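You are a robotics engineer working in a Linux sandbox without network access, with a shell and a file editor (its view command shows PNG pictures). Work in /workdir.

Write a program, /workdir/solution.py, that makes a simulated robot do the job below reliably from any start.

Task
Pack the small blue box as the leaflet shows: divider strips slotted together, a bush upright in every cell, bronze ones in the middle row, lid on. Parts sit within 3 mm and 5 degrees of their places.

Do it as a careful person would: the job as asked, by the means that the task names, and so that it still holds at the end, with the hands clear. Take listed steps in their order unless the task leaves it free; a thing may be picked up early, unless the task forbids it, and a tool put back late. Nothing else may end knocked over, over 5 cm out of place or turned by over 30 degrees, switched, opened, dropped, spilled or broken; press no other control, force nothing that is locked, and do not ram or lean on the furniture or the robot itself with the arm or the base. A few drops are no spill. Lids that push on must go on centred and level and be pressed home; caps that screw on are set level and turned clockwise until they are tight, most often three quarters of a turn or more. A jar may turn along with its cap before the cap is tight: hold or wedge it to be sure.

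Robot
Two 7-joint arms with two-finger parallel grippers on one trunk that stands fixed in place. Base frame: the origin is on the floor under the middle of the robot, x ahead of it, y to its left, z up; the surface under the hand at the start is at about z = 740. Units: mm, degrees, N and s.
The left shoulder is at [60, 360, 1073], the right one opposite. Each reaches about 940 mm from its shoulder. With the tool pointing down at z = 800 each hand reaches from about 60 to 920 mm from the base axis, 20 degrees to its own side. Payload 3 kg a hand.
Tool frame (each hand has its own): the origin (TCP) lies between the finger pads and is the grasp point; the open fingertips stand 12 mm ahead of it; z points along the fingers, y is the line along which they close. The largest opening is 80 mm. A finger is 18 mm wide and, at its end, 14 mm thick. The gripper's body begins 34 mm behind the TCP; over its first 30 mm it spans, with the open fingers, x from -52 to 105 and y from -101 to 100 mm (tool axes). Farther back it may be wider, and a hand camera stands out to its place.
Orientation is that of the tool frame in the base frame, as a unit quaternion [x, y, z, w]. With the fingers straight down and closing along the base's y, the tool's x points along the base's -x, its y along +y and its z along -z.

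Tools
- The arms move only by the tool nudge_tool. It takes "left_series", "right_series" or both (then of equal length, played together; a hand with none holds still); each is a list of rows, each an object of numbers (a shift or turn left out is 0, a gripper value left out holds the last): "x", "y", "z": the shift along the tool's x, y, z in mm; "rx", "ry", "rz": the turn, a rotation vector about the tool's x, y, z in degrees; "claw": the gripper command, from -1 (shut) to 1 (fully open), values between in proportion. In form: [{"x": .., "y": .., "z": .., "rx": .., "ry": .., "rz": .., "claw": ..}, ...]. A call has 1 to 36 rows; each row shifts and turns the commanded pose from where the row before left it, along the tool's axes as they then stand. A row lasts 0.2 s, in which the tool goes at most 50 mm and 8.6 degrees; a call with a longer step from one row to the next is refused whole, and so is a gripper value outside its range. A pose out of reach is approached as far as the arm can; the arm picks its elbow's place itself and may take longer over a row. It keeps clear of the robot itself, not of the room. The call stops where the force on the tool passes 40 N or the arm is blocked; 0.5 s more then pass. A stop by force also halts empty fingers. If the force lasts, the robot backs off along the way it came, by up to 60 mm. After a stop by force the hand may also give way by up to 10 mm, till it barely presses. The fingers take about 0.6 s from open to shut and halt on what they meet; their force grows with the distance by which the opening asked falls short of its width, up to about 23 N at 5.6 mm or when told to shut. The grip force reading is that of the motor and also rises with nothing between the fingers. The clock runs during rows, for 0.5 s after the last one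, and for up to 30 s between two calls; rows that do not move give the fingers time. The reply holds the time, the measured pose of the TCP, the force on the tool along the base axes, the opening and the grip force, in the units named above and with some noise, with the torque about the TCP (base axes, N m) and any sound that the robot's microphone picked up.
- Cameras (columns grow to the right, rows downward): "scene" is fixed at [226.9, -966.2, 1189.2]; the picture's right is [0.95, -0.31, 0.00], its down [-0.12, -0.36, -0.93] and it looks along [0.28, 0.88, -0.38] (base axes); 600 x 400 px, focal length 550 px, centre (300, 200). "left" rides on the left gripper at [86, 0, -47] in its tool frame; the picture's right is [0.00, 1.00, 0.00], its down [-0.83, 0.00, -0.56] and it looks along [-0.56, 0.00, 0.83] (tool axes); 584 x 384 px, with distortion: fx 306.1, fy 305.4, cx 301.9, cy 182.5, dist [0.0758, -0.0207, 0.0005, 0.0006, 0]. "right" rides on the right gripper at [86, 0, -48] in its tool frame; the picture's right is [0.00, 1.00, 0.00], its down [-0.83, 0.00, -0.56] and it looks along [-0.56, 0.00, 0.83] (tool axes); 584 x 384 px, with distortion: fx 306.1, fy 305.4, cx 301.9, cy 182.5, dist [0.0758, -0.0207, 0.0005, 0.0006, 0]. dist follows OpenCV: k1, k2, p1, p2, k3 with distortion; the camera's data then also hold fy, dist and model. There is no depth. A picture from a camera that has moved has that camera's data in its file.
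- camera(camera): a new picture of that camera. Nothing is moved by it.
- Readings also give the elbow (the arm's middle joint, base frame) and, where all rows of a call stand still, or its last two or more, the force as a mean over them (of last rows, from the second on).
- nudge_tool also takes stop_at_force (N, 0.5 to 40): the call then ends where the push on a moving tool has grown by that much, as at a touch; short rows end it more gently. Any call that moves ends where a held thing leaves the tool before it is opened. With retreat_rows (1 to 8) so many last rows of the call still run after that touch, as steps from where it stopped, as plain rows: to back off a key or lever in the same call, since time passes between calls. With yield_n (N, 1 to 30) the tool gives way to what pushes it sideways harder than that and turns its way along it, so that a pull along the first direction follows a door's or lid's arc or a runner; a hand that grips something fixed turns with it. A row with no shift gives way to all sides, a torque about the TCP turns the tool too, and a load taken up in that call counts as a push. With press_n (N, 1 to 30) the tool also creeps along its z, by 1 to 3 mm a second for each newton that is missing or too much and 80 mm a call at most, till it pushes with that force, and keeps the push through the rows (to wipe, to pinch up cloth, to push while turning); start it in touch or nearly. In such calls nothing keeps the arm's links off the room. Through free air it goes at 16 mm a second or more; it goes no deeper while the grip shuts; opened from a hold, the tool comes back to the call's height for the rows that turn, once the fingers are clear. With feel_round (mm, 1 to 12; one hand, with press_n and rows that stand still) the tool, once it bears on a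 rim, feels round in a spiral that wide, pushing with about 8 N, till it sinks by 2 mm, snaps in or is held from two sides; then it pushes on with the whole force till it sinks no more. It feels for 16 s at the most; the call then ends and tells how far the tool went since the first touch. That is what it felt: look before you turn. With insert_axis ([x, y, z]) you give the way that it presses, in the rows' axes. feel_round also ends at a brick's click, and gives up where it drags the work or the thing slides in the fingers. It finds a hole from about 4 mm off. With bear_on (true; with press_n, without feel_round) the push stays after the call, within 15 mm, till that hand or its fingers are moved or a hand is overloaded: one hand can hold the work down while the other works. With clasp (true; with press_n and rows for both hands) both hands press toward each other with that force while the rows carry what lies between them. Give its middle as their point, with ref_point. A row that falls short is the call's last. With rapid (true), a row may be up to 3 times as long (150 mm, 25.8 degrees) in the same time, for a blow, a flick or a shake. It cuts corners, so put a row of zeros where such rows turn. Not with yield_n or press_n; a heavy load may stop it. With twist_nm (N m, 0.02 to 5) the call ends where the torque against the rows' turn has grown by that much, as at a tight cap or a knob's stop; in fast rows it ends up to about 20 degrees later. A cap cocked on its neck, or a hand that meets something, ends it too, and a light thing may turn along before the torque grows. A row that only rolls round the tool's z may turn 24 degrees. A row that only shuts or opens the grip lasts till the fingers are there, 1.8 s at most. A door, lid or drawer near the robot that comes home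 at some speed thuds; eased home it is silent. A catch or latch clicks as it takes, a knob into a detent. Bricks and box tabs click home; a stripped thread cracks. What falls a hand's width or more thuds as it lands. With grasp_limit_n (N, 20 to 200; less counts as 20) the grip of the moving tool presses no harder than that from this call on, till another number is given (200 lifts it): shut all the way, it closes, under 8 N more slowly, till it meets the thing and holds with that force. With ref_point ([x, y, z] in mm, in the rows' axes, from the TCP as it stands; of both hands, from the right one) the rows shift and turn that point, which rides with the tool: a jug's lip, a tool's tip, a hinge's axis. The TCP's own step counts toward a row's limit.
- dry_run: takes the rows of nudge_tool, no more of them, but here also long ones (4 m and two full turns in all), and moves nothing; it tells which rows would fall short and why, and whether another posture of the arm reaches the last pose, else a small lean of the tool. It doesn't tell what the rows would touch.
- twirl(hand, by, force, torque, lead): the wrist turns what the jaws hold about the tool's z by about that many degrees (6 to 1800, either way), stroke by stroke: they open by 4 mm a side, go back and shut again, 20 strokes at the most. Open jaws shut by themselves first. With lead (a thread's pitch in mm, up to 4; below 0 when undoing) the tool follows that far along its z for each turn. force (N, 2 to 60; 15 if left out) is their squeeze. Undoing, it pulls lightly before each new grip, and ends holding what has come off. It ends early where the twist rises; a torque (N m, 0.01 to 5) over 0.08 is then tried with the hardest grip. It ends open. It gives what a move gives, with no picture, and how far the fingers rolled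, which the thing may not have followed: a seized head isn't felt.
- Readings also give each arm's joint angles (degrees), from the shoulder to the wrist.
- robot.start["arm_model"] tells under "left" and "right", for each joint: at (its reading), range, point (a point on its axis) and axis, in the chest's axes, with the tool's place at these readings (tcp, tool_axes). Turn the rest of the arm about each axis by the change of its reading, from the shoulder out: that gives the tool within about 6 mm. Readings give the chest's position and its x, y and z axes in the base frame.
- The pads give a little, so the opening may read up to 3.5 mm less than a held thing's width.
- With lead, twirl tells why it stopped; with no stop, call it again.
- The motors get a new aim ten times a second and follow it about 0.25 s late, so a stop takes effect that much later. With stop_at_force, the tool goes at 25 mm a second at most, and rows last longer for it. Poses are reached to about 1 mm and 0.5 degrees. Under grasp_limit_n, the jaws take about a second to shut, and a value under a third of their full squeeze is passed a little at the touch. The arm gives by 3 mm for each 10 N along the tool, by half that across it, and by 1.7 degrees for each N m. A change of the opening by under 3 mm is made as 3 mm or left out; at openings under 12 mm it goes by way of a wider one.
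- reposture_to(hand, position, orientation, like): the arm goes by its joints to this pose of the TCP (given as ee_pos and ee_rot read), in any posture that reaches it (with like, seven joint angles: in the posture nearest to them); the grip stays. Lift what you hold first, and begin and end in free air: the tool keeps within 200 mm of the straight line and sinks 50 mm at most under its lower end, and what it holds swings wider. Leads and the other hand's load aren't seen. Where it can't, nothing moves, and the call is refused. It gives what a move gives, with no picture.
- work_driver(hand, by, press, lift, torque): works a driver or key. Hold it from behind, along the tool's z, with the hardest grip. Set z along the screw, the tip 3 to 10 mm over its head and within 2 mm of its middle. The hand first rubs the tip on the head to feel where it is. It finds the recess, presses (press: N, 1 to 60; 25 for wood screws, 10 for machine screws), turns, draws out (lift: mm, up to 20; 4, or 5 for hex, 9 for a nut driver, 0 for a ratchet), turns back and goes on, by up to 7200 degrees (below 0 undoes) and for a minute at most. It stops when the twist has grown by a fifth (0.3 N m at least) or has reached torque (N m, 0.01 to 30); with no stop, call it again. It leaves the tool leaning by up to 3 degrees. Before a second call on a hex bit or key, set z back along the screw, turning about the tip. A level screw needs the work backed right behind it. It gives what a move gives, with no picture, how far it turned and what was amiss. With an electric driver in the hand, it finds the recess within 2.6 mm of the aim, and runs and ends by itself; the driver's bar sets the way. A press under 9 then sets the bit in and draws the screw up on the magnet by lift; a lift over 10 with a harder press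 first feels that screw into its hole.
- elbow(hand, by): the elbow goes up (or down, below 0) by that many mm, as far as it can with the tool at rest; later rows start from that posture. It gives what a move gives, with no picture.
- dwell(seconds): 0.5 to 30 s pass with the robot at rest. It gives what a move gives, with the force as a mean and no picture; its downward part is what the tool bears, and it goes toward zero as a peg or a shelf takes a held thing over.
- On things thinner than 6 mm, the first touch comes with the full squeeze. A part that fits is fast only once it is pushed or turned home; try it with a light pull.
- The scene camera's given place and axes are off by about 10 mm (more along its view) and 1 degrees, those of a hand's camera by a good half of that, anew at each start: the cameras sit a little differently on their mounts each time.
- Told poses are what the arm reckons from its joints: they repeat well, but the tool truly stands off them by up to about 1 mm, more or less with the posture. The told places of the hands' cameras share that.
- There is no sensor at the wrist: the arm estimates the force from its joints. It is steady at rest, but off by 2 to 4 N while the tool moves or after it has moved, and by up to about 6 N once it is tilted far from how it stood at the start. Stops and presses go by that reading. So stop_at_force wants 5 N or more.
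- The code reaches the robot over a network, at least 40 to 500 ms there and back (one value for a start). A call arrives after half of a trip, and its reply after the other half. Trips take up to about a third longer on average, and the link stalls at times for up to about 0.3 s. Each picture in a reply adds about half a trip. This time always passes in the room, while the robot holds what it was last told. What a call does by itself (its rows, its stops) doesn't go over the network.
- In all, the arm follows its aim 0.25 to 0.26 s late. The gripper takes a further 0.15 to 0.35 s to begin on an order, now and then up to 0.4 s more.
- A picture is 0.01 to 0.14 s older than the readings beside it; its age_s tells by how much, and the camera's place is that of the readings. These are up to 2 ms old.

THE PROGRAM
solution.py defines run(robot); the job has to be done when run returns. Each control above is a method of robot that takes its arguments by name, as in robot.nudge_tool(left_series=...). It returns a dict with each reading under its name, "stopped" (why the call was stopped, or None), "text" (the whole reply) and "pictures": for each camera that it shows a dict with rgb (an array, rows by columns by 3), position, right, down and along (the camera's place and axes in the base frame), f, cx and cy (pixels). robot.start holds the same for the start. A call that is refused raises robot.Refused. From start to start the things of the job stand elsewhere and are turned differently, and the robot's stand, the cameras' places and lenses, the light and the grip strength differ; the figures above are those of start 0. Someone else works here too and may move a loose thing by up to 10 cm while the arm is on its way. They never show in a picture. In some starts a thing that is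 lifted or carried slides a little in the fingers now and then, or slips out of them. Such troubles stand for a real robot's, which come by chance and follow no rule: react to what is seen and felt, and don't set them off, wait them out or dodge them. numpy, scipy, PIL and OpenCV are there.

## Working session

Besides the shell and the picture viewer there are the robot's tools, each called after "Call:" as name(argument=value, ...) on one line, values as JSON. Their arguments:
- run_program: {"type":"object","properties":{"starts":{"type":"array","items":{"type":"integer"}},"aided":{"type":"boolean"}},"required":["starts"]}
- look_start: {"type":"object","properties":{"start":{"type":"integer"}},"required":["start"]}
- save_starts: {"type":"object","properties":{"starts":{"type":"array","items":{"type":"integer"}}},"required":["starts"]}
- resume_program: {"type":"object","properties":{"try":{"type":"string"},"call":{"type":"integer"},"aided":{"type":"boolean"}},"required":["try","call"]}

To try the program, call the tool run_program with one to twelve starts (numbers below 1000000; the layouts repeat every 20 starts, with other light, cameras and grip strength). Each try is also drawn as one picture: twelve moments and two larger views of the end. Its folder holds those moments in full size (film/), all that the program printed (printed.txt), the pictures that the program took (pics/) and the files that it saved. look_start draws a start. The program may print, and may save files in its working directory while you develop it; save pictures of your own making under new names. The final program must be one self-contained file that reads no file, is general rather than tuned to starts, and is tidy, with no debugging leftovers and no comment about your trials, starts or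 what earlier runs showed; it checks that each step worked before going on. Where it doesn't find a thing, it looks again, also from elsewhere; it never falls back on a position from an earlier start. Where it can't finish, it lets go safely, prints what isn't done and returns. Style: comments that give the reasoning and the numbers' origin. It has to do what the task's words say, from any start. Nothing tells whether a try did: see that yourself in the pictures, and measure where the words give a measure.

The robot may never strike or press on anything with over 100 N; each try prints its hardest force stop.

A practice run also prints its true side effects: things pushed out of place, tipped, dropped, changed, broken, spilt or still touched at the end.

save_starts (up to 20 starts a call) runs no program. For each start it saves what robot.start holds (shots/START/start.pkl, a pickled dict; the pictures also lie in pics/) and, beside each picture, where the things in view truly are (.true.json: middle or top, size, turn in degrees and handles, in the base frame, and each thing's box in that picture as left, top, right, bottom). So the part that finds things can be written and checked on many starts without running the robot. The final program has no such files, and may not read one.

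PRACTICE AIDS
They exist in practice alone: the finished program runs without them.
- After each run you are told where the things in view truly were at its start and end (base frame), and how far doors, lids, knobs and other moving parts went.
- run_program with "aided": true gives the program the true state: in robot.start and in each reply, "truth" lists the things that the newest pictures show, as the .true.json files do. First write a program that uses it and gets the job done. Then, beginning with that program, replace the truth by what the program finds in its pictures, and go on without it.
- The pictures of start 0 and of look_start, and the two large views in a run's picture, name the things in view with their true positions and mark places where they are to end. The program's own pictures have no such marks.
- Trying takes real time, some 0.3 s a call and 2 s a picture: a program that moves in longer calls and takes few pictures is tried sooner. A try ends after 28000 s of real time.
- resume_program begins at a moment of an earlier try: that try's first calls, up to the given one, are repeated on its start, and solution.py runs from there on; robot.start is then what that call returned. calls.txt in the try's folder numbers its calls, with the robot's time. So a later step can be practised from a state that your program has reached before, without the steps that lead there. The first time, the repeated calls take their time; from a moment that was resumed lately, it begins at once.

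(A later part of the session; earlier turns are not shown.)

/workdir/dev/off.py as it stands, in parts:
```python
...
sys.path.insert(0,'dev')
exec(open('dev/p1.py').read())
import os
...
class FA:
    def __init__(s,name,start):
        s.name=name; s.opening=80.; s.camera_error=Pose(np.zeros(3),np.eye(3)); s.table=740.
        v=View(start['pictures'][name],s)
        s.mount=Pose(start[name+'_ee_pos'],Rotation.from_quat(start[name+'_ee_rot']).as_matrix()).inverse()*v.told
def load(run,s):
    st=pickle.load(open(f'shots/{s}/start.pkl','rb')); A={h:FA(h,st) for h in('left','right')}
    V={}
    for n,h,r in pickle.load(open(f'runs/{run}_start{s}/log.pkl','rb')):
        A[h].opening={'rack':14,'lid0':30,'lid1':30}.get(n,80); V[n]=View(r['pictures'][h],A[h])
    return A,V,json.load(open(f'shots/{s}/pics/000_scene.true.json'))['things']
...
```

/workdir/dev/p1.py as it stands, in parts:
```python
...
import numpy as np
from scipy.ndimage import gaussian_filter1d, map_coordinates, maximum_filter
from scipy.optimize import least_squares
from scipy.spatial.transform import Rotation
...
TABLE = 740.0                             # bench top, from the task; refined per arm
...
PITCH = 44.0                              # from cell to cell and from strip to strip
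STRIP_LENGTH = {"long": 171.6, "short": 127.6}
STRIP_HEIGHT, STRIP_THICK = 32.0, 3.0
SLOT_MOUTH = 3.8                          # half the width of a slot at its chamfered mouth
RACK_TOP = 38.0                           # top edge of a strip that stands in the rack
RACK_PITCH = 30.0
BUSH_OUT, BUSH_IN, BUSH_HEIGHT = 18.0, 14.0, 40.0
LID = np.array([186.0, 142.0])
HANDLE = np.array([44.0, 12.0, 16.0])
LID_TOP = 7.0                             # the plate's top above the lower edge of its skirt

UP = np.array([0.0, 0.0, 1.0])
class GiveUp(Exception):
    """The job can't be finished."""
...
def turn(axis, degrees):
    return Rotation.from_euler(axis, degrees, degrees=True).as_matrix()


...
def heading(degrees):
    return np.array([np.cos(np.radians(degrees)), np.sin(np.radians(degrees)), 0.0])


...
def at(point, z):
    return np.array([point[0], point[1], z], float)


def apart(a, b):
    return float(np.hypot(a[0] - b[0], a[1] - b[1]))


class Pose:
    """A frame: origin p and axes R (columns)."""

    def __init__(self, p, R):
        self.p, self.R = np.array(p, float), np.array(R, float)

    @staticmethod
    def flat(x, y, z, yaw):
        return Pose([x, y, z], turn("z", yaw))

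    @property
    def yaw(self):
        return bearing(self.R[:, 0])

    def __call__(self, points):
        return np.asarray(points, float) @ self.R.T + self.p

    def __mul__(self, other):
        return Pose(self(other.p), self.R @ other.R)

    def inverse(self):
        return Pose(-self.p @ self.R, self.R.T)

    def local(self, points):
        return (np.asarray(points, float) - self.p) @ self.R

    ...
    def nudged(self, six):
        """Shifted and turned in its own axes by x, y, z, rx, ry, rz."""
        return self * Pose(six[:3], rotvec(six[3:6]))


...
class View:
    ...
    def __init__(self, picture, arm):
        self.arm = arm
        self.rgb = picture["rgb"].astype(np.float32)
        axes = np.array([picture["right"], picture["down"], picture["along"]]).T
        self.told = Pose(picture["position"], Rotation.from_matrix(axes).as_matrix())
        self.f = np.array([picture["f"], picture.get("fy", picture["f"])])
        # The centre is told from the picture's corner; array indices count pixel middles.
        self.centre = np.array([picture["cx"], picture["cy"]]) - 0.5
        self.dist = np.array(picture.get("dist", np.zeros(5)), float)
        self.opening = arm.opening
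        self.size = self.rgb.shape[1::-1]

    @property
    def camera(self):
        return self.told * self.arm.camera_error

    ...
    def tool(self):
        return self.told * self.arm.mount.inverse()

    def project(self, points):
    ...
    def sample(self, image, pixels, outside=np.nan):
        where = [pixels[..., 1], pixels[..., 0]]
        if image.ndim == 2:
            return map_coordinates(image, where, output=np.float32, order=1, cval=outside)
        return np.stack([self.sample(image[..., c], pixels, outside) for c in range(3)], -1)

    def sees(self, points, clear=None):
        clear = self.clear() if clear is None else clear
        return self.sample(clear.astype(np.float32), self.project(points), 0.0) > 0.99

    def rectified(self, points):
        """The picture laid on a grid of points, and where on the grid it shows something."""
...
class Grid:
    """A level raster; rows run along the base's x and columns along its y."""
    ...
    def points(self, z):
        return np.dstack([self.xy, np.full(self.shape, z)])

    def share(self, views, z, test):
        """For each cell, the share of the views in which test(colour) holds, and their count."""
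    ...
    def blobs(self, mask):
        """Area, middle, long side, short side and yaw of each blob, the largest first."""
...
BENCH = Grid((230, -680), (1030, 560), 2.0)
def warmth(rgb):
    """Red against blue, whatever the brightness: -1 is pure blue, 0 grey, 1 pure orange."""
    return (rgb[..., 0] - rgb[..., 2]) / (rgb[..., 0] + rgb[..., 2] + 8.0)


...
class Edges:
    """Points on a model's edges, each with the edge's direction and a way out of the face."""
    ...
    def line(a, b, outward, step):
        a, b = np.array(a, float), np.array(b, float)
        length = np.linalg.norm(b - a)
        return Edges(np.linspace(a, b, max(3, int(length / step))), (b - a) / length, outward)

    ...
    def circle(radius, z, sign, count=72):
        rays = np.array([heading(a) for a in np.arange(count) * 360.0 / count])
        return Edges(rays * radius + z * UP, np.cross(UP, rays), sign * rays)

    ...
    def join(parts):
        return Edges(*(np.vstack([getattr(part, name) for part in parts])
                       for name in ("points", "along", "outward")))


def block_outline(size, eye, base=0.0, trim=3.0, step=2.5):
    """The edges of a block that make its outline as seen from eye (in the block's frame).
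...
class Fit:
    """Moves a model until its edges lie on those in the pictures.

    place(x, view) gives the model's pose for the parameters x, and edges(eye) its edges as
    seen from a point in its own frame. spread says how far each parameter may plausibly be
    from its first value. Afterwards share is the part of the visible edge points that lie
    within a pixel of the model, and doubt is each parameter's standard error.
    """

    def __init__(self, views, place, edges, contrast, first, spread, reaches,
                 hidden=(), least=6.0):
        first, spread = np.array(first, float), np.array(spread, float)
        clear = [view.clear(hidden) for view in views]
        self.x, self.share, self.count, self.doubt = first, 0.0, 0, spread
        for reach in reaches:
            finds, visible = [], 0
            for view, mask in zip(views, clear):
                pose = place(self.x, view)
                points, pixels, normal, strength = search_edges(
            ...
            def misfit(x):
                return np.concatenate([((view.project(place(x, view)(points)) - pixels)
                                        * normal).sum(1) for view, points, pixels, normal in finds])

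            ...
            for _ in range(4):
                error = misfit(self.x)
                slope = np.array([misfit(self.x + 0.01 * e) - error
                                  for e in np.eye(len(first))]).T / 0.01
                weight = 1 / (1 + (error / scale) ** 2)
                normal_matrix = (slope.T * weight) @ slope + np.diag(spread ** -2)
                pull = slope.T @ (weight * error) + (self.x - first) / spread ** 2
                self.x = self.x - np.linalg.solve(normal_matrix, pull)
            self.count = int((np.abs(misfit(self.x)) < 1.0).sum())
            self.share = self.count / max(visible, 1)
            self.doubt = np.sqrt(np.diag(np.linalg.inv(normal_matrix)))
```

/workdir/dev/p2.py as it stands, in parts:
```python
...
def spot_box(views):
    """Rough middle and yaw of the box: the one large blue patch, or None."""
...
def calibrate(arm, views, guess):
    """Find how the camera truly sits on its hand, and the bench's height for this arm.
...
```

View /tmp/a.png

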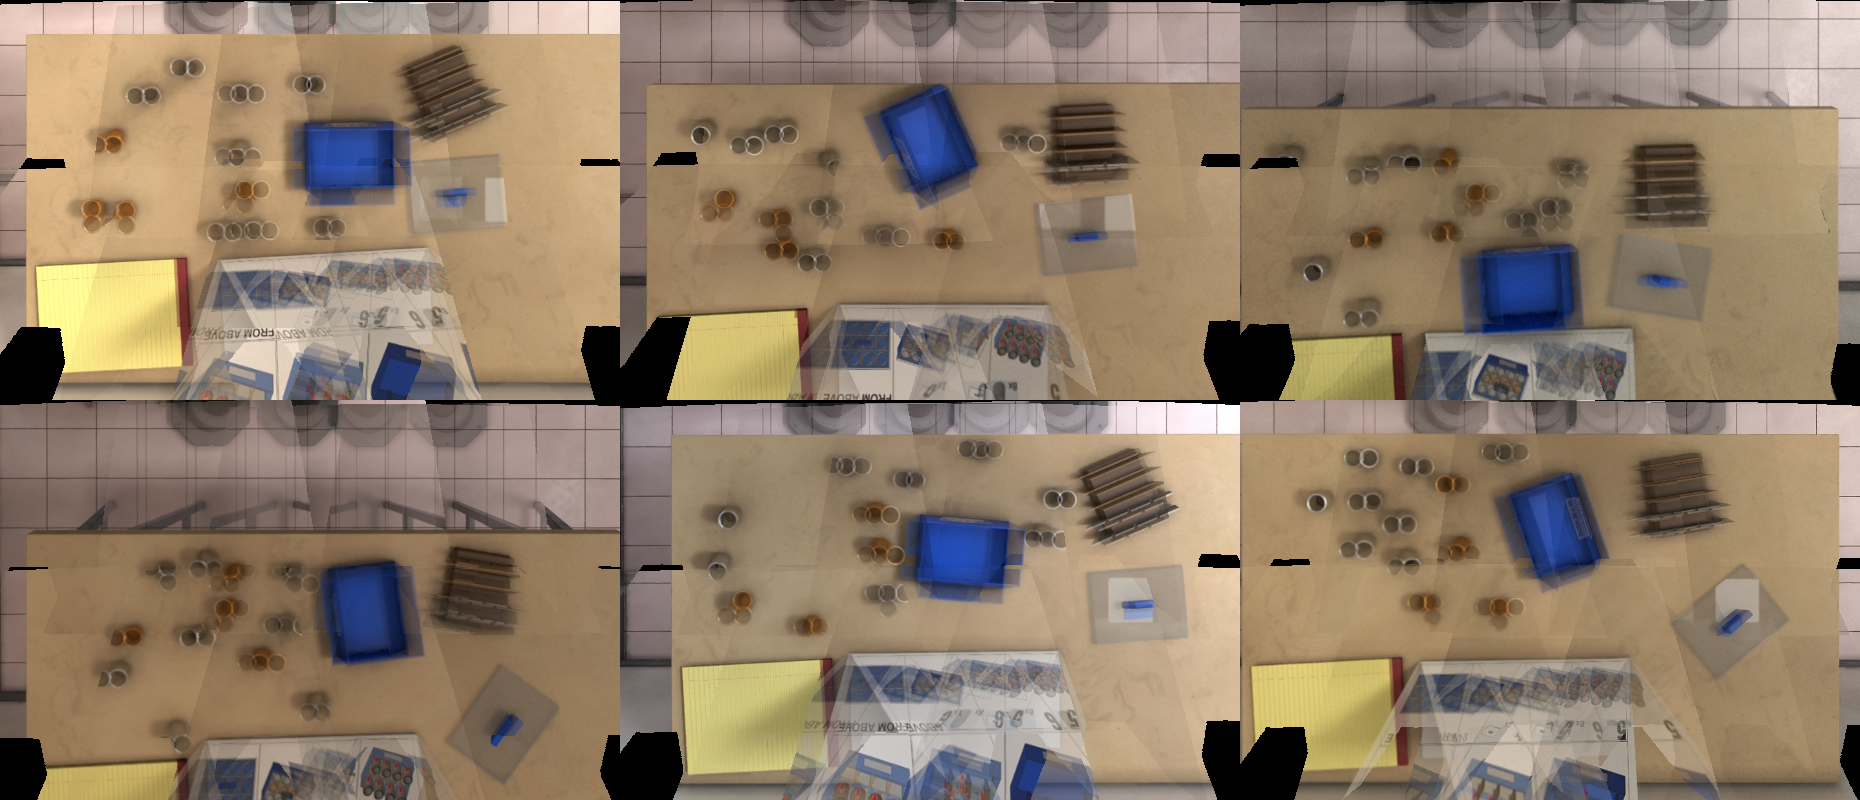

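```bash
cd /workdir; cat >> dev/p2.py <<'EOF'


# ---------------------------------------------------------------------------- bushes

RIM_EDGES = Edges.join([Edges.circle(BUSH_IN, 0, -1), Edges.circle(BUSH_OUT, 0, 1)])


def ring_score(view, grid, z):
    """How much a bush's rim at height z stands out, for a middle at each cell of the grid.

    All the way round, a rim is lighter than the bore and unlike what lies outside it.
    """
    image, seen = view.rectified(grid.points(z))
    image, seen = np.log(image + 10), seen.astype(np.float32)
    total, count = np.zeros(grid.shape, np.float32), np.zeros(grid.shape, np.float32)
    rays = [heading(a) / grid.step for a in range(0, 360, 15)]
    for ray in rays:
        def moved(source, radius):
            shift = np.array([[1, 0, -radius * ray[1]], [0, 1, -radius * ray[0]]])
            return cv2.warpAffine(source, shift, grid.shape[::-1])
        bore, rim, beyond = (moved(image, r) for r in (BUSH_IN - 2, BUSH_IN + 2, BUSH_OUT + 2.5))
        lighter = np.clip((rim - bore).max(-1) / 0.3, -1, 1)
        unlike = np.clip(np.ptp(rim - beyond, axis=-1) / 0.2 + (rim - beyond).max(-1) / 0.4, 0, 1)
        valid = moved(seen, BUSH_OUT + 2.5) > 0.99
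        total += valid * lighter * (0.4 + 0.6 * unlike)
        count += valid
    return total / np.maximum(count, 0.85 * len(rays))


def spot_rings(view, low, high, z, least=0.55):
    grid = Grid(low, high, 1.5)
    score = ring_score(view, grid, z)
    peaks = (score > least) & (score >= maximum_filter(score, 15))
    order = np.argsort(-score[peaks])
    return list(zip(grid.xy[peaks][order], score[peaks][order]))


def fit_ring(views, guess, z, reaches=(4, 2.5, 2)):
    fit = Fit(views, lambda x, view: Pose.flat(x[0], x[1], z, 0), lambda eye: RIM_EDGES,
              any_border, guess[:2], [10, 10], reaches)
    return fit.x, fit.share


def rim_warmth(view, middle, z):
    """About 0 for steel, 0.5 for bronze."""
    rim = Edges.circle((BUSH_IN + BUSH_OUT) / 2, 0, 1).points + at(middle, z)
    return float(np.median(warmth(view.sample(view.rgb, view.project(rim[view.sees(rim)])))))
EOF
cat > dev/t4.py <<'EOF'
exec(open('dev/off.py').read())
for s in (0,1,3,5,8,10):
    A,V,T=load('004',s)
    g=spot_box([v for k,v in V.items() if k[0]=='s'])
    for h in 'LR':
        a=A[{'L':'left','R':'right'}[h]]; calibrate(a,[v for k,v in V.items() if k[:2] in('c'+h,'s'+h)],g)
    C=[]; t=time.time()
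    for k,v in V.items():
        if k[0]=='s':
            c=v.camera.p
            for p,sc in spot_rings(v,c[:2]-[170,380],c[:2]+[380,380],v.arm.table+40,.42):
                q,sh=fit_ring([v],p,v.arm.table+40)
                for cl in C:
                    if apart(cl[0][0],q)<10: cl.append((q,sc,sh,rim_warmth(v,q,780))); break
                else: C.append([(q,sc,sh,rim_warmth(v,q,780))])
    print(s,round(time.time()-t,1))
    for cl in sorted(C,key=lambda c:-max(e[1] for e in c))[:16]:
        m=np.mean([e[0] for e in cl],0); tt=min(T,key=lambda t:apart(t['centre'],m))
        print('  ',m.round(),(tt['name'][:2],(m-tt['centre'][:2]).round(1)) if apart(tt['centre'],m)<8 else '--',*['%.2f/%.2f/%.2f'%e[1:] for e in cl])
EOF
python3 dev/t4.py | sed 's/array//' | cut -c1-150
```

```text
0 7.4
   [ 365. -302.] ('st', ([-0.8,  0.3])) 1.00/0.90/0.08 1.00/0.90/0.08 1.00/0.90/0.08 1.00/0.83/0.07 1.00/0.83/0.07
   [ 412. -194.] ('st', ([-1.1,  0.2])) 1.00/0.92/0.05 1.00/0.91/0.05 1.00/0.91/0.05 1.00/0.91/0.05 1.00/0.88/0.09 1.00/0.88/0.09 1.00/0.88/0.09 1.00/
   [ 416. -380.] ('st', ([-0.9,  0.7])) 1.00/0.87/0.09 1.00/0.87/0.09 1.00/0.82/0.08 1.00/0.82/0.08
   [ 644. -487.] ('br', ([-1.6,  0.8])) 0.99/0.91/0.44 1.00/0.78/0.41
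   [ 647. -426.] ('br', ([-0.8,  0.1])) 0.99/0.92/0.44 1.00/0.83/0.33 1.00/0.84/0.33 1.00/0.83/0.33 0.49/0.95/0.45
   [ 525. -200.] ('st', ([-1. ,  0.5])) 0.73/0.95/0.08 1.00/0.87/0.09 1.00/0.87/0.09 1.00/0.81/0.08 1.00/0.81/0.08 1.00/0.81/0.08
   [ 610. -185.] ('br', ([-1.7,  0.7])) 1.00/0.78/0.27 0.54/0.81/0.45 0.58/0.87/0.45 1.00/0.73/0.24 1.00/0.76/0.24 1.00/0.81/0.43
   [ 683. -170.] ('st', ([-0.7, -0. ])) 1.00/0.92/0.06 1.00/0.92/0.06 1.00/0.92/0.06 1.00/0.92/0.06 1.00/0.92/0.06 1.00/0.90/0.08 1.00/0.90/0.08 1.00/
   [ 686. -236.] ('st', ([-0.7, -0.1])) 1.00/0.98/0.06 1.00/0.97/0.06 1.00/0.99/0.06 1.00/0.98/0.06 1.00/0.88/0.06 1.00/0.88/0.06 1.00/0.88/0.06 1.00/
   [678. -21.] -- 1.00/0.91/0.06 1.00/0.91/0.06 1.00/0.91/0.06 1.00/0.92/0.06 0.54/1.00/0.08 1.00/0.78/0.05 1.00/0.77/0.05 1.00/0.77/0.05 1.00/0.77/0.
   [396. -58.] -- 1.00/0.88/0.06 1.00/0.88/0.06 1.00/0.88/0.06 1.00/0.88/0.06 1.00/0.87/0.07 1.00/0.88/0.07 1.00/0.87/0.07
   [ 503. -448.] ('br', ([-0.7,  1. ])) 0.99/0.90/0.41 0.64/0.89/0.44
   [ 991. -226.] -- 0.81/0.49/0.16
   [596. -57.] -- 0.77/0.29/-0.55 0.48/0.22/-0.47 0.70/0.38/-0.56
   [1001. -197.] -- 0.73/0.53/0.16
   [ 648. -396.] -- 0.69/0.40/0.48
1 6.9
   [501. 123.] -- 1.00/0.95/0.06 1.00/0.95/0.06 0.98/0.81/0.07 1.00/0.97/0.00 1.00/0.98/0.00 1.00/0.98/0.00 1.00/0.98/0.00
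   [ 485. -349.] ('st', ([ 0.4, -0.1])) 1.00/0.91/0.05 1.00/0.92/0.05 1.00/0.90/0.05 1.00/0.92/0.05 1.00/0.86/0.07
   [ 487. -507.] ('st', ([-0.1,  0.7])) 1.00/0.78/0.06 1.00/0.79/0.06 1.00/0.78/0.06 1.00/0.78/0.06
   [ 505. -411.] ('st', ([-0.1,  0.6])) 1.00/0.93/0.05 1.00/0.92/0.05 1.00/0.92/0.05 0.99/0.79/0.07
   [ 643. -267.] ('st', ([0.7, 0.6])) 1.00/0.88/0.07 1.00/0.86/0.05 1.00/0.90/0.05 1.00/0.88/0.05 1.00/0.87/0.05 1.00/0.69/0.04 1.00/0.68/0.04 1.00/0.
   [ 626. -465.] ('br', ([0.2, 1. ])) 1.00/0.81/0.42 1.00/0.65/0.34 1.00/0.65/0.34 1.00/0.63/0.34 1.00/0.67/0.34 1.00/0.60/0.33 0.98/0.88/0.43
   [ 663. -359.] ('br', ([0.2, 1. ])) 0.99/0.90/0.42 1.00/0.82/0.41 1.00/0.82/0.41 1.00/0.82/0.41 0.99/0.82/0.42
   [ 695. -150.] -- 1.00/0.74/0.04 1.00/0.74/0.04 1.00/0.74/0.04 1.00/0.86/0.08 1.00/0.87/0.08 1.00/0.88/0.08 1.00/0.79/0.06
   [ 741. -289.] ('st', ([0.2, 0.6])) 1.00/0.90/0.06 1.00/0.90/0.06 1.00/0.90/0.06 1.00/0.90/0.06 1.00/0.80/0.06
   [ 719. -349.] ('br', ([0.4, 0.4])) 0.99/0.87/0.39 1.00/0.81/0.42
   [703. -23.] ('br', ([0. , 0.2])) 1.00/0.88/0.38 1.00/0.87/0.38 1.00/0.86/0.38 1.00/0.74/0.37
   [594. -83.] -- 0.71/0.42/-0.59 0.52/0.29/-0.51
   [ 635. -363.] -- 0.69/0.39/0.48
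   [601. -78.] -- 0.66/0.28/-0.63
   [557.  10.] -- 0.63/0.42/-0.57 0.64/0.29/-0.49
   [ 545. -265.] ('st', ([-0.7, -0.3])) 0.64/0.79/0.06 0.64/0.77/0.06 0.64/0.77/0.06 0.64/0.78/0.06
3 7.1
   [ 537. -343.] ('st', ([-0.9,  0.4])) 1.00/0.92/0.06 1.00/0.92/0.06 1.00/0.92/0.06 0.54/1.00/0.05 0.54/1.00/0.05
   [ 559. -416.] -- 1.00/0.84/0.06 1.00/0.85/0.06 1.00/0.85/0.06 0.44/0.86/0.03 0.98/0.85/0.07
   [ 616. -202.] ('br', ([-0.9, -0.7])) 1.00/0.83/0.37 1.00/0.84/0.37 1.00/0.83/0.37 1.00/0.84/0.37 0.99/0.90/0.42 1.00/0.83/0.36 1.00/0.86/0.36 1.00/
   [ 690. -265.] ('br', ([-0.2, -0.5])) 1.00/0.92/0.38 1.00/0.92/0.38 1.00/0.90/0.40 1.00/0.91/0.40
   [ 759. -520.] ('st', ([-0.4,  0.3])) 1.00/0.92/0.07
   [ 700. -410.] ('br', ([0.1, 0.6])) 1.00/0.93/0.41 0.97/0.85/0.42
   [642. -44.] -- 1.00/0.94/0.03 1.00/0.95/0.03 1.00/0.97/0.03 1.00/0.95/0.03 1.00/0.95/0.03 0.61/0.96/0.05 1.00/0.83/0.04 1.00/0.81/0.04 1.00/0.81/0.
   [ 666. -107.] ('st', ([-0.3, -1.5])) 1.00/0.90/0.03 1.00/0.90/0.03 1.00/0.90/0.03 1.00/0.90/0.03 1.00/0.88/0.05 1.00/0.88/0.05 0.64/0.91/0.06
   [565. -13.] ('st', ([-0.6, -2.3])) 0.64/0.77/0.04 1.00/0.85/0.05 1.00/0.85/0.05 1.00/0.84/0.05 0.54/0.77/0.04 0.54/0.77/0.04 0.82/0.91/0.05
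   [ 840. -419.] ('st', ([-1.6,  0.5])) 1.00/0.83/0.08 0.99/0.82/0.08
   [ 543. -262.] ('br', ([-0.4, -0.9])) 0.64/0.94/0.42 0.93/0.90/0.41
   [842. -29.] -- 0.79/0.39/-0.69 0.73/0.29/-0.75
   [ 691. -380.] -- 0.77/0.47/0.41
   [ 746. -188.] -- 0.71/0.28/-0.66 0.58/0.38/-0.58
   [ 850. -172.] -- 0.58/0.41/-0.76 0.69/0.33/-0.65
   [ 616. -174.] -- 0.68/0.33/0.46
5 6.7
   [ 570. -350.] ('st', ([ 0.1, -0.2])) 1.00/0.85/0.09 1.00/0.85/0.09 0.64/1.00/0.08 0.64/1.00/0.08 0.64/1.00/0.08 0.64/1.00/0.08 0.64/1.00/0.08 0.52/
   [573. -96.] ('st', ([-0.5,  0.2])) 1.00/0.98/0.07 0.63/0.61/0.07 0.73/0.83/0.08 1.00/0.81/0.09 1.00/0.80/0.09 1.00/0.81/0.09
   [ 547. -268.] ('st', ([-0.5,  1.3])) 0.78/1.00/0.09 1.00/0.93/0.09 1.00/0.93/0.09 1.00/0.92/0.09
   [ 643. -221.] ('br', ([0.4, 0.6])) 1.00/0.90/0.41 1.00/0.89/0.41 1.00/0.88/0.41 1.00/0.89/0.41 0.73/0.92/0.45 1.00/0.91/0.39 1.00/0.92/0.39 1.00/0.
   [ 696. -413.] ('br', ([1. , 0.2])) 1.00/0.96/0.44 1.00/0.96/0.44 0.73/0.83/0.45
   [ 696. -283.] ('st', ([0.1, 0.1])) 1.00/0.97/0.09 1.00/0.95/0.09 1.00/0.97/0.09 1.00/0.89/0.09 1.00/0.89/0.09 1.00/0.89/0.09
   [ 768. -439.] ('st', ([0.4, 1.2])) 1.00/0.91/0.10 1.00/0.91/0.10 0.64/0.83/0.11
   [ 741. -157.] ('br', ([-0.1,  0.7])) 1.00/0.82/0.39 1.00/0.82/0.39 1.00/0.82/0.39 1.00/0.85/0.46 0.99/0.97/0.42
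   [ 573. -209.] ('br', ([0.2, 0.8])) 0.74/0.86/0.44 0.99/0.88/0.45 0.64/0.80/0.43 0.64/0.78/0.43 1.00/0.95/0.42 1.00/0.95/0.42 1.00/0.95/0.42
   [ 675. -111.] -- 0.49/1.00/0.05 0.49/1.00/0.05 1.00/0.75/0.08 1.00/0.74/0.08 1.00/0.90/0.09 1.00/0.89/0.09
   [829. -47.] -- 1.00/0.84/0.10 0.99/0.81/0.10
   [ 884. -327.] ('st', ([-0.5, -1. ])) 1.00/0.90/0.12 0.54/0.78/0.13
   [ 691. -381.] -- 0.79/0.43/0.47
   [849. 316.] -- 0.76/0.30/-0.18
   [ 616. -212.] -- 0.73/0.28/0.49
   [716. 114.] -- 0.56/0.28/-0.48 0.68/0.26/-0.44 0.60/0.17/-0.77
8 7.2
   [332.  46.] ('st', ([-0.6,  1.1])) 1.00/0.85/0.03 1.00/0.85/0.03 1.00/0.82/0.02 1.00/0.82/0.02 1.00/0.82/0.02 1.00/0.89/-0.00 1.00/0.89/-0.00
   [423. 200.] ('st', ([-0.5,  0.4])) 1.00/0.89/0.01 1.00/0.91/0.01 1.00/0.89/0.01 1.00/0.89/0.01 1.00/0.84/0.01 1.00/0.85/0.01 1.00/0.86/0.01 1.00/0.
   [493. 165.] ('st', ([-0.5,  1.1])) 1.00/0.83/0.02 1.00/0.69/0.02 0.74/0.99/-0.02
   [ 362. -219.] ('st', ([0.3, 0.1])) 1.00/0.89/0.00 1.00/0.88/0.00 1.00/0.88/0.00 1.00/0.87/0.00 0.69/0.81/0.04 1.00/0.87/0.00 1.00/0.88/0.00 1.00/0.
   [ 450. -168.] ('br', ([-0.3,  0.8])) 1.00/0.86/0.19 0.99/0.90/0.40 1.00/0.87/0.34
   [ 458. -458.] -- 1.00/0.93/0.01 1.00/0.92/0.01 1.00/0.93/0.01 1.00/0.93/0.01
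   [ 521. -160.] ('br', ([ 0.2, -0. ])) 1.00/0.95/0.32 1.00/0.95/0.32 1.00/0.95/0.32 1.00/0.95/0.32 0.99/0.90/0.39 1.00/0.90/0.36
   [ 550. -477.] ('st', ([0.3, 0.9])) 1.00/0.90/0.02 1.00/0.88/0.02
   [ 630. -432.] ('br', ([0.7, 1.1])) 1.00/0.86/0.39 1.00/0.65/0.34 1.00/0.62/0.34 1.00/0.65/0.34 1.00/0.69/0.34 1.00/0.64/0.34 0.98/0.91/0.39
   [ 617. -144.] ('st', ([0.7, 0.8])) 0.59/0.78/-0.00 0.59/0.78/-0.00 0.59/0.78/-0.00 0.59/0.81/-0.00 1.00/0.88/0.03 1.00/0.88/0.03 1.00/0.79/-0.01 1.
   [387. -94.] -- 1.00/0.81/0.02 1.00/0.81/0.02 1.00/0.81/0.00 1.00/0.81/0.00
   [ 677. -295.] ('br', ([0.6, 1.4])) 0.99/0.96/0.36 0.99/0.88/0.40
   [ 505. -185.] -- 0.78/0.36/0.44
   [ 646. -306.] -- 0.77/0.34/0.45
   [ 997. -136.] -- 0.76/0.50/0.06
   [ 993. -231.] -- 0.71/0.48/-0.13
10 7.0
   [ 337. -151.] ('st', ([-0.5,  0.3])) 1.00/0.97/0.06 1.00/0.97/0.06 1.00/0.97/0.06 1.00/0.72/0.06 1.00/0.72/0.06 1.00/1.00/0.06 1.00/1.00/0.06 1.00/
   [ 348. -420.] ('st', ([-1.2,  0.8])) 1.00/1.00/0.05 1.00/1.00/0.05 1.00/0.93/0.08
   [ 364. -321.] ('st', ([-1.4,  0.8])) 1.00/0.95/0.07 1.00/0.95/0.07 1.00/0.98/0.08
   [ 396. -256.] ('br', ([-1.5,  0.8])) 1.00/0.99/0.40 1.00/0.99/0.40 1.00/0.99/0.40 1.00/0.92/0.39 1.00/0.92/0.39 1.00/0.92/0.39 1.00/0.92/0.39
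   [ 427. -414.] ('st', ([-1.4,  1.4])) 1.00/0.90/0.07 1.00/0.90/0.07 1.00/0.92/0.08 1.00/0.92/0.08
   [ 428. -514.] ('st', ([-1.5,  0.9])) 1.00/0.92/0.07 1.00/0.94/0.07 1.00/0.94/0.07
   [ 467. -351.] ('st', ([-2.1,  0.5])) 1.00/0.99/0.08 1.00/0.99/0.08 1.00/0.99/0.08 1.00/0.99/0.08 1.00/0.90/0.08 1.00/0.90/0.08 1.00/0.89/0.08
   [ 543. -344.] -- 1.00/0.97/0.09 1.00/0.96/0.09 1.00/0.96/0.09 0.73/0.90/0.09
   [ 512. -429.] -- 1.00/0.94/0.08 1.00/0.94/0.08 0.99/0.85/0.09
   [ 633. -306.] ('br', ([-2.2,  1. ])) 0.98/0.86/0.42 1.00/0.93/0.40 1.00/0.93/0.40 1.00/0.92/0.40 0.99/0.94/0.43
   [ 519. -237.] ('br', ([-1.5,  0.8])) 0.83/0.82/0.41 0.74/0.84/0.44 1.00/0.86/0.40
   [ 642. -159.] ('br', ([-1.3,  0.6])) 1.00/0.90/0.32 1.00/0.90/0.32 1.00/0.90/0.32 0.99/0.90/0.44 1.00/0.85/0.37 1.00/0.84/0.37 1.00/0.85/0.37 1.00/
   [569. -78.] -- 0.50/0.37/-0.57 0.72/0.32/-0.58
   [ 428. -128.] -- 0.66/0.27/-0.55 0.55/0.22/-0.53
   [ 607. -315.] -- 0.64/0.38/0.47
   [540.  18.] -- 0.57/0.29/-0.61 0.63/0.40/-0.53
```

```bash
cd /workdir; cat > dev/t5.py <<'EOF'
exec(open('dev/off.py').read())
for s in (0,1,8,10):
    A,V,T=load('004',s)
    g=spot_box([v for k,v in V.items() if k[0]=='s'])
    a=A['left']; calibrate(a,[v for k,v in V.items() if k[:2] in('cL','sL')],g)
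    vs=[V['lid0'],V['lid1']]
    G=Grid(vs[0].tool.p-60,vs[0].tool.p+60,1); b=G.blobs(G.share(vs,762,is_blue)[0]>.9)[0]
    class SP(Pose):
        def __call__(s,P): return Pose.__call__(s,np.asarray(P)*s.k)
    H0=np.array([46,12,16.])
    def place(x,v):
        p=SP([x[0],x[1],x[2]-x[6]],turn('z',x[3])); p.k=np.r_[x[4:7]]/H0; return p
    f=Fit(vs+[V['sL1'],V['sL2']],place,lambda e:block_outline(H0,e,step=1),blue_border,[*b[1],763,b[4],46,12,16],[9]*7,(12,8,5,3,2.5),least=12)
    print(s,f.x,f.share,f.doubt)
    if s==0:
        P=Pose.flat(f.x[0],f.x[1],0,f.x[3]); ims=[]
        for v in vs:
            G=Grid((-100,-80),(100,80),.25); im,_=v.rectified(P(G.points(746.))); im=np.clip((im-100)*2+100,0,255).astype(np.uint8)[:,:,::-1].copy()
            for k in range(-100,100,10): cv2.putText(im,'-%d'%abs(k),(0,(k+100)*4+4),0,.35,(0,0,255)); cv2.putText(im,'|%d'%abs(k),((k+80)*4-1,10),0,.35,(0,0,255))
            ims.append(im); print(P.local(v.camera.p))
        cv2.imwrite('/tmp/a.png',np.hstack(ims))
EOF
python3 dev/t5.py
```

```text
0 [615.27 229.02 768.93  94.91  54.95  13.41  16.15] 0.9579439252336449 [0.04 0.13 0.23 0.15 0.27 0.09 0.4 ]
[  4.38  90.91 948.9 ]
[ 77.7   -4.38 888.45]
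1 [697.58 250.94 768.63  96.09  53.63  13.39   0.09] 0.897196261682243 [0.05 0.14 0.25 0.17 0.29 0.11 0.4 ]
8 [636.94 354.47 769.85  94.69  54.93  13.32  16.2 ] 0.9696969696969697 [0.05 0.13 0.24 0.15 0.27 0.1  0.39]
10 [669.37 298.83 769.71 129.54  54.38  12.84  17.41] 0.9182242990654206 [0.09 0.11 0.23 0.17 0.3  0.19 0.51]
```

View /tmp/a.png

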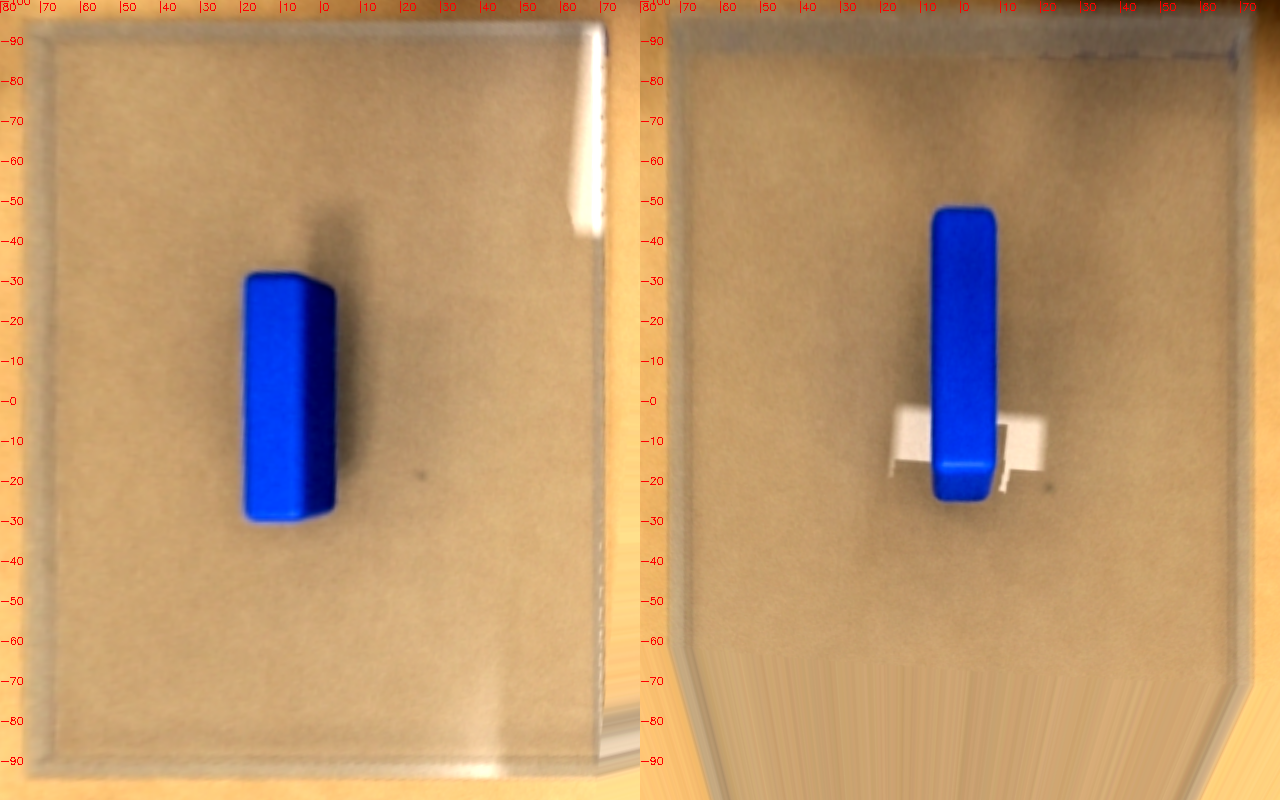

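```bash
cd /workdir; python3 - <<'EOF'
s=open('dev/p1.py').read()
s=s.replace('''LID = np.array([186.0, 142.0])
HANDLE = np.array([44.0, 12.0, 16.0])
LID_TOP = 7.0                             # the plate's top above the lower edge of its skirt
''','''LID = np.array([185.0, 141.0])
SKIRT = 8.5                               # how far the lid comes down over the box's walls
HANDLE = np.array([54.8, 13.3, 16.3])     # as its outline shows it, edges rounded off
HANDLE_TOP = 29.2                         # above the lower edge of the skirt
BENCH_COLOUR = np.array([190.0, 158.0, 115.0])   # pictures are balanced to give the bench this
''')
s=s.replace('''        self.rgb = picture["rgb"].astype(np.float32)
''','''        self.raw = picture["rgb"]
''')
s=s.replace('''        self.size = self.rgb.shape[1::-1]
''','''
    @property
    def rgb(self):
        return self.raw * self.arm.balance.astype(np.float32)
''')
s=s.replace("self.rgb.shape","self.raw.shape")
s=s.replace("import gaussian_filter1d, map_coordinates, maximum_filter\nfrom scipy.optimize import least_squares","import gaussian_filter, map_coordinates, maximum_filter")
open('dev/p1.py','w').write(s)
s=open('dev/off.py').read()
s=s.replace("s.table=740.","s.table=740.; s.balance=np.ones(3)")
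s+='''
def prep(run,s):
    A,V,T=load(run,s); S=[v for k,v in V.items() if k[0]=='s']
    for a in A.values(): balance(a,[v for v in S if v.arm is a])
    g=spot_box(S)
    for h in 'LR':
        a=A[{'L':'left','R':'right'}[h]]; calibrate(a,[v for k,v in V.items() if k[:2] in('c'+h,'s'+h)],g)
    return A,V,T,S
'''
open('dev/off.py','w').write(s)
s=open('dev/p2.py').read()
s=s.replace('''def spot_rings(view, low, high, z, least=0.55):
    grid = Grid(low, high, 1.5)
    score = ring_score(view, grid, z)
    peaks = (score > least) & (score >= maximum_filter(score, 15))
    order = np.argsort(-score[peaks])
    return list(zip(grid.xy[peaks][order], score[peaks][order]))


def fit_ring(views, guess, z, reaches=(4, 2.5, 2)):
    fit = Fit(views, lambda x, view: Pose.flat(x[0], x[1], z, 0), lambda eye: RIM_EDGES,
              any_border, guess[:2], [10, 10], reaches)
    return fit.x, fit.share


def rim_warmth(view, middle, z):
    """About 0 for steel, 0.5 for bronze."""
    rim = Edges.circle((BUSH_IN + BUSH_OUT) / 2, 0, 1).points + at(middle, z)
    return float(np.median(warmth(view.sample(view.rgb, view.project(rim[view.sees(rim)])))))
''','''class Bush:
    """An upright bush: its middle, how surely it was seen (up to 2) and its rim's warmth."""

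    def __init__(self, middle, quality, tint):
        self.middle, self.quality, self.tint = middle, quality, tint

    @property
    def kind(self):
        # Steel rims measure under 0.12, bronze ones over 0.3 unless they glint.
        return "bronze" if self.tint > 0.19 else "steel"


def spot_bushes(view, low, high, z):
    """The upright bushes that one picture shows between two corners, their rims at height z."""
    grid = Grid(low, high, 1.5)
    score = ring_score(view, grid, z)
    smooth = gaussian_filter(score, 1.0)
    peaks = (score > 0.55) & (smooth >= maximum_filter(smooth, 15))
    bushes = []
    for guess, ring in zip(grid.xy[peaks], score[peaks]):
        size = 200 / np.linalg.norm(view.camera.p - at(guess, z))    # pixels grow when near
        fit = Fit([view], lambda x, _: Pose.flat(x[0], x[1], z, 0), lambda eye: RIM_EDGES,
                  any_border, guess, [10, 10], (max(4, 4 * size), max(2.5, 2 * size), 2),
                  snug=max(1.0, size))
        # Printed rings and a bush's foot fit with at most half of their points.
        if fit.share > 0.57:
            rim = Edges.circle((BUSH_IN + BUSH_OUT) / 2, 0, 1).points + at(fit.x, z)
            tints = warmth(view.sample(view.rgb, view.project(rim[view.sees(rim)])))
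            bushes.append(Bush(fit.x, ring + fit.share, float(np.percentile(tints, 65))))
    return bushes


def merge_bushes(sightings):
    """One bush for each group of sightings, the surest first."""
    bushes = []
    for seen in sorted(sightings, key=lambda bush: -bush.quality):
        twin = next((b for b in bushes if apart(b.middle, seen.middle) < 2 * BUSH_IN), None)
        if twin is None:
            bushes.append(seen)
        elif apart(twin.middle, seen.middle) < 6:
            twin.tint = max(twin.tint, seen.tint)
    return bushes


# ---------------------------------------------------------------------------- bench and leaflet

def balance(arm, views):
    """Take out this camera's cast and brightness: most of the bench's middle is bare."""
    middle = Grid((540, -500), (700, 400), 6.0).points(TABLE)
    arm.balance = np.ones(3)
    colours = np.vstack([image[seen] for image, seen in (v.rectified(middle) for v in views)])
    arm.balance = BENCH_COLOUR / np.median(colours[warmth(colours) > 0.1], axis=0)


def brightness(rgb):
    return rgb.sum(-1) / BENCH_COLOUR.sum()


def is_bench(rgb):
    return (np.abs(warmth(rgb) - warmth(BENCH_COLOUR)) < 0.075) & (brightness(rgb) > 0.5)


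def is_paper(rgb):
    return (np.abs(warmth(rgb) - 0.03) < 0.12) & (brightness(rgb) > 0.6)


class Bench:
    """The bench's near and side edges, and the leaflet that leans at its back."""

    LEAFLET_RUN = 0.55      # the leaflet recedes by this much for each mm of height

    def __init__(self, views):
        bare, count = BENCH.share(views, TABLE, is_bench)
        xs, ys = BENCH.xy[:, 0, 0], BENCH.xy[0, :, 1]
        rows = bare[:, (ys > -550) & (ys < 400)].mean(1) > 0.4
        self.near = xs[np.convolve(rows, np.ones(10), "same").argmax()]
        columns = bare[(xs > self.near + 20) & (xs < self.near + 350)].mean(0) > 0.6
        self.right, self.left = ys[columns].min(), ys[columns].max()
        paper, _ = BENCH.share(views, TABLE, is_paper)
        x, y = BENCH.xy[..., 0], BENCH.xy[..., 1]
        paper = (paper > 0.7) & (x > self.near + 250) & (y > self.right + 30) & (y < self.left - 30)
        _, labels, stats, _ = cv2.connectedComponentsWithStats(paper.astype(np.uint8))
        if len(stats) < 2:
            raise GiveUp("the leaflet wasn't found")
        sheet = labels == 1 + stats[1:, cv2.CC_STAT_WIDTH].argmax()
        fronts = xs[sheet.argmax(0)][sheet.any(0)]
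        self.back = np.percentile(fronts, 15)
        foot = y[sheet & (x < self.back + 45)]
        self.leaflet = foot.min(), foot.max()

    def leaflet_gap(self, points):
        """How far the nearest of the points stays from the leaflet."""
        x, y, z = np.asarray(points).reshape(-1, 3).T
        before = self.back + (z - TABLE) * self.LEAFLET_RUN - x
        return np.max([before, self.leaflet[0] - y, y - self.leaflet[1]], axis=0).min()

    def margin(self, point):
        """How far a point lies inside the free part of the bench."""
        return min(point[0] - self.near, self.back - point[0],
                   point[1] - self.right, self.left - point[1])


# ---------------------------------------------------------------------------- strips

def strip_edges(kind, sides=True, ends=True):
    """The edges of a strip's top face. Its frame lies in the middle of that face, x along it."""
    half, thick = STRIP_LENGTH[kind] / 2, STRIP_THICK / 2
    slots = (-PITCH, 0, PITCH) if kind == "long" else ()
    cuts = [-half, *(slot + side * SLOT_MOUTH for slot in slots for side in (-1, 1)), half]
    parts = []
    for a, b in zip(cuts[::2], cuts[1::2]):
        if sides:
            parts += [Edges.line([a + 1.5, side * thick, 0], [b - 1.5, side * thick, 0],
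                                 [0, side, 0], 1.0) for side in (-1, 1)]
        if ends:
            parts += [Edges.line([x, -1, 0], [x, 1, 0], [side, 0, 0], 0.25)
                      for x, side in ((a, -1), (b, 1))]
    return Edges.join(parts)


def spot_rack(views, bench):
    """The rack's middle and yaw (x along its grooves), or None.

    It is the one large dark brown patch; its yaw is that at which the strips' light top edges
    fall on lines RACK_PITCH apart.
    """
    dark, _ = BENCH.share(views, TABLE + 15,
                          lambda rgb: (brightness(rgb) < 0.68) & (warmth(rgb) > 0.03))
    dark = (dark > 0.5) & (BENCH.xy[..., 0] > bench.near) & (BENCH.xy[..., 0] < bench.back + 50)
    dark = cv2.morphologyEx(dark.astype(np.uint8), cv2.MORPH_CLOSE, np.ones((5, 5)))
    dark = cv2.morphologyEx(dark, cv2.MORPH_OPEN, cv2.getStructuringElement(2, (31, 31)))
    middle = next((blob[1] for blob in BENCH.blobs(dark) if blob[0] > 7000), None)
    if middle is None:
        return None
    grid = Grid(middle - 120, middle + 120, 1.0)
    ridges, count = np.zeros(grid.shape), np.zeros(grid.shape)
    for view in views:
        image, seen = view.rectified(grid.points(view.arm.table + RACK_TOP))
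        ridges += seen * cv2.morphologyEx(np.log(brightness(image) + 0.05), cv2.MORPH_TOPHAT,
                                          cv2.getStructuringElement(2, (9, 9)))
        count += seen
    ridges = gaussian_filter(ridges / np.maximum(count, 1), 1.0)
    across, along = np.arange(-75, 76), np.arange(-45, 46, 3)
    comb = (np.arange(121) % RACK_PITCH == 0).astype(float)
    best = (0, None)
    for yaw in np.arange(-180, 0, 1.0):
        cells = 120 + across[:, None, None] * heading(yaw + 90) + along[:, None] * heading(yaw)
        profile = map_coordinates(ridges, [cells[..., 0], cells[..., 1]], order=1).mean(1)
        score = np.correlate(profile, comb, "valid")
        if score.max() > best[0]:
            point = at(middle, TABLE) + (score.argmax() - 15) * heading(yaw + 90)
            best = (score.max(), Pose.flat(*point, yaw))
    return best[1]


def strips_in_rack(views, rack):
    """Kind and pose of each strip that stands in the rack: long ones are grey, short ones tan."""
    strips = []
    for groove in range(-2, 3):
        pose = rack.nudged([0, groove * RACK_PITCH, RACK_TOP, 0, 0, 0])
        tops, lifts = [], []
        for view in views:
            lines = pose([[[x, y, 0] for x in range(-38, 39, 4)] for y in (-2, -1, 0, 1, 2, -9, 9)])
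            if view.sees(lines).all():
                colours = np.median(view.sample(view.rgb, view.project(lines)), axis=1)
                top = colours[brightness(colours[:5]).argmax()]
                tops.append(warmth(top))
                lifts.append(brightness(top) / brightness(colours[5:]).mean())
        if tops and np.median(lifts) > 1.3:
            strips.append(("long" if np.median(tops) < 0.2 else "short", pose))
    return strips


def fit_strip(view, kind, guess):
    """The pose of a standing strip from its light top face, or None."""
    z = guess.p[2]
    place = lambda x, _: Pose.flat(x[0], x[1], z, x[2])
    sides = Fit([view], place, lambda eye: strip_edges(kind, ends=False), darker_outside,
                [*guess.p[:2], guess.yaw], [5, 5, 5], (20, 8, 3), least=10)
    if sides.share < 0.45:
        return None
    pose = place(sides.x, view)
    ends = Fit([view], lambda x, _: pose.nudged([x[0], 0, 0, 0, 0, 0]),
               lambda eye: strip_edges(kind, sides=False), darker_outside, [0], [5], (16, 6, 3))
    return pose.nudged([ends.x[0] if ends.count >= 5 else 0, 0, 0, 0, 0, 0])


# ---------------------------------------------------------------------------- the lid

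def handle_edges(eye):
    """The lid is clear, so it is told by its blue handle. Its frame lies level with its foot."""
    return block_outline(HANDLE, eye, HANDLE_TOP - HANDLE[2], step=1.0)


def fit_lid(views, guess, reaches=(10, 5, 2.5)):
    z = guess.p[2]
    fit = Fit(views, lambda x, _: Pose.flat(x[0], x[1], z, x[2]), handle_edges, blue_border,
              [*guess.p[:2], guess.yaw], [10, 10, 10], reaches, least=12, snug=1.5)
    if fit.share < 0.6 or fit.count < 40 or fit.doubt.max() > 1:
        return None
    return Pose.flat(fit.x[0], fit.x[1], z, fit.x[2])


def spot_lid(views, bench):
    blue, _ = BENCH.share(views, TABLE + HANDLE_TOP - 5, is_blue)
    for _, middle, length, width, yaw in BENCH.blobs(blue > 0.55):
        if 42 < length < 80 and width < 35 and bench.leaflet_gap(at(middle, TABLE)) > 20:
            lid = fit_lid(views, Pose.flat(*middle, views[0].arm.table, yaw))
            if lid is not None:
                return lid
    return None
''')
open('dev/p2.py','w').write(s)
s=open('dev/p1.py').read()
s=s.replace("hidden=(), least=6.0):","hidden=(), least=6.0, snug=1.0):").replace("np.abs(misfit(self.x)) < 1.0","np.abs(misfit(self.x)) < snug").replace("within a pixel of the model","within snug pixels of the model")
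open('dev/p1.py','w').write(s)
EOF
cat > dev/t6.py <<'EOF'
exec(open('dev/off.py').read())
for s in (0,1,3,5,8,10):
    A,V,T,S=prep('004',s); t=time.time()
    B=Bench(S); print(s,vars(B),A['left'].balance)
    r=spot_rack(S,B); st=strips_in_rack(S,r); l=spot_lid(S,B); print('   rack',r.p,round(r.yaw),T[5]['centre'],T[5]['yaw'],'lid',l.p,round(l.yaw,1),round(time.time()-t,1))
    o=[]
    for k,p in st:
        p=Pose(at(p.p,A['left'].table+38),p.R); q=fit_strip(V['rack'],k,p); tt=min(T,key=lambda t:apart(t['centre'],p.p))
        o.append(k+str(q.local(tt['centre'])[:2].round(1))+'%.1f'%q.yaw if q else k+' None')
    print('   ',*o)
    if s==0:
        best=[]
        for run in np.arange(.3,.9,.04):
            G=Grid((0,-170),(150,100),1); P=np.dstack([B.back+5+G.xy[...,0]*run,G.xy[...,1],740+G.xy[...,0]])
            (a,m),(b,n)=V['sL2'].rectified(P),V['cL1'].rectified(P); (c,o)=V['sR2'].rectified(P)
            best.append((round(run,2),round(float(np.abs(a-c)[m&o].mean()),1)))
        print(best)
EOF
python3 dev/t6.py | sed 's/np.float64//g'
```

```text
0 {'near': (308.0), 'right': (-628.0), 'left': (558.0), 'back': (796.0), 'leaflet': ((-200.0), (180.0))} [1.25 1.22 1.12]
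   rack [419.11 193.65 740.  ] -67 [412.0, 212.0, 762.0] -67.0 lid [615.31 228.97 739.89] 94.8 0.8
    short[-20.   1.]-67.3 short[-19.6   0.2]-67.3 short[-16.2   0.7]-67.4 long[-18.9   0.8]-67.3 long[-13.4   0.3]-67.3
[((0.3), 37.8), ((0.34), 38.1), ((0.38), 37.9), ((0.42), 37.7), ((0.46), 37.6), ((0.5), 37.7), ((0.54), 38.0), ((0.58), 38.2), ((0.62), 38.3), ((0.66), 38.3), ((0.7), 38.2), ((0.74), 38.1), ((0.78), 38.0), ((0.82), 38.0), ((0.86), 38.0), ((0.9), 38.0)]
1 {'near': (406.0), 'right': (-628.0), 'left': (558.0), 'back': (840.0), 'leaflet': ((-242.0), (174.0))} [1.36 1.36 1.28]
   rack [514.   243.05 740.  ] -87 [515.0, 247.0, 762.0] -87.0 lid [697.17 251.06 739.83] 95.7 0.7
    short[-4.   1.4]-86.8 short[-0.6  0.5]-86.8 short[-0.2  0.7]-86.9 long[-0.5  0.8]-86.8 long[0.1 0.9]-86.9
3 {'near': (454.0), 'right': (-678.0), 'left': (514.0), 'back': (888.0), 'leaflet': ((-310.0), (106.0))} [1.45 1.42 1.38]
   rack [594.   170.14 740.  ] -88 [594.0, 177.0, 762.0] -88.0 lid [781.8  158.5  740.08] 80.8 0.8
    short[-7.   3.6]-88.2 short[-5.3  3.7]-88.2 short[-6.9  3.8]-88.3 long[1.5 3.8]-88.2 long[1.2 3.7]-88.3
5 {'near': (500.0), 'right': (-628.0), 'left': (558.0), 'back': (900.0), 'leaflet': ((-266.0), (158.0))} [1.91 1.99 1.91]Traceback (most recent call last):
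  File "/workdir/dev/t6.py", line 5, in <module>
    r=spot_rack(S,B); st=strips_in_rack(S,r); l=spot_lid(S,B); print('   rack',r.p,round(r.yaw),T[5]['centre'],T[5]['yaw'],'lid',l.p,round(l.yaw,1),round(time.time()-t,1))
                         ~~~~~~~~~~~~~~^^^^^
  File "<string>", line 236, in strips_in_rack
AttributeError: 'NoneType' object has no attribute 'nudged'
```

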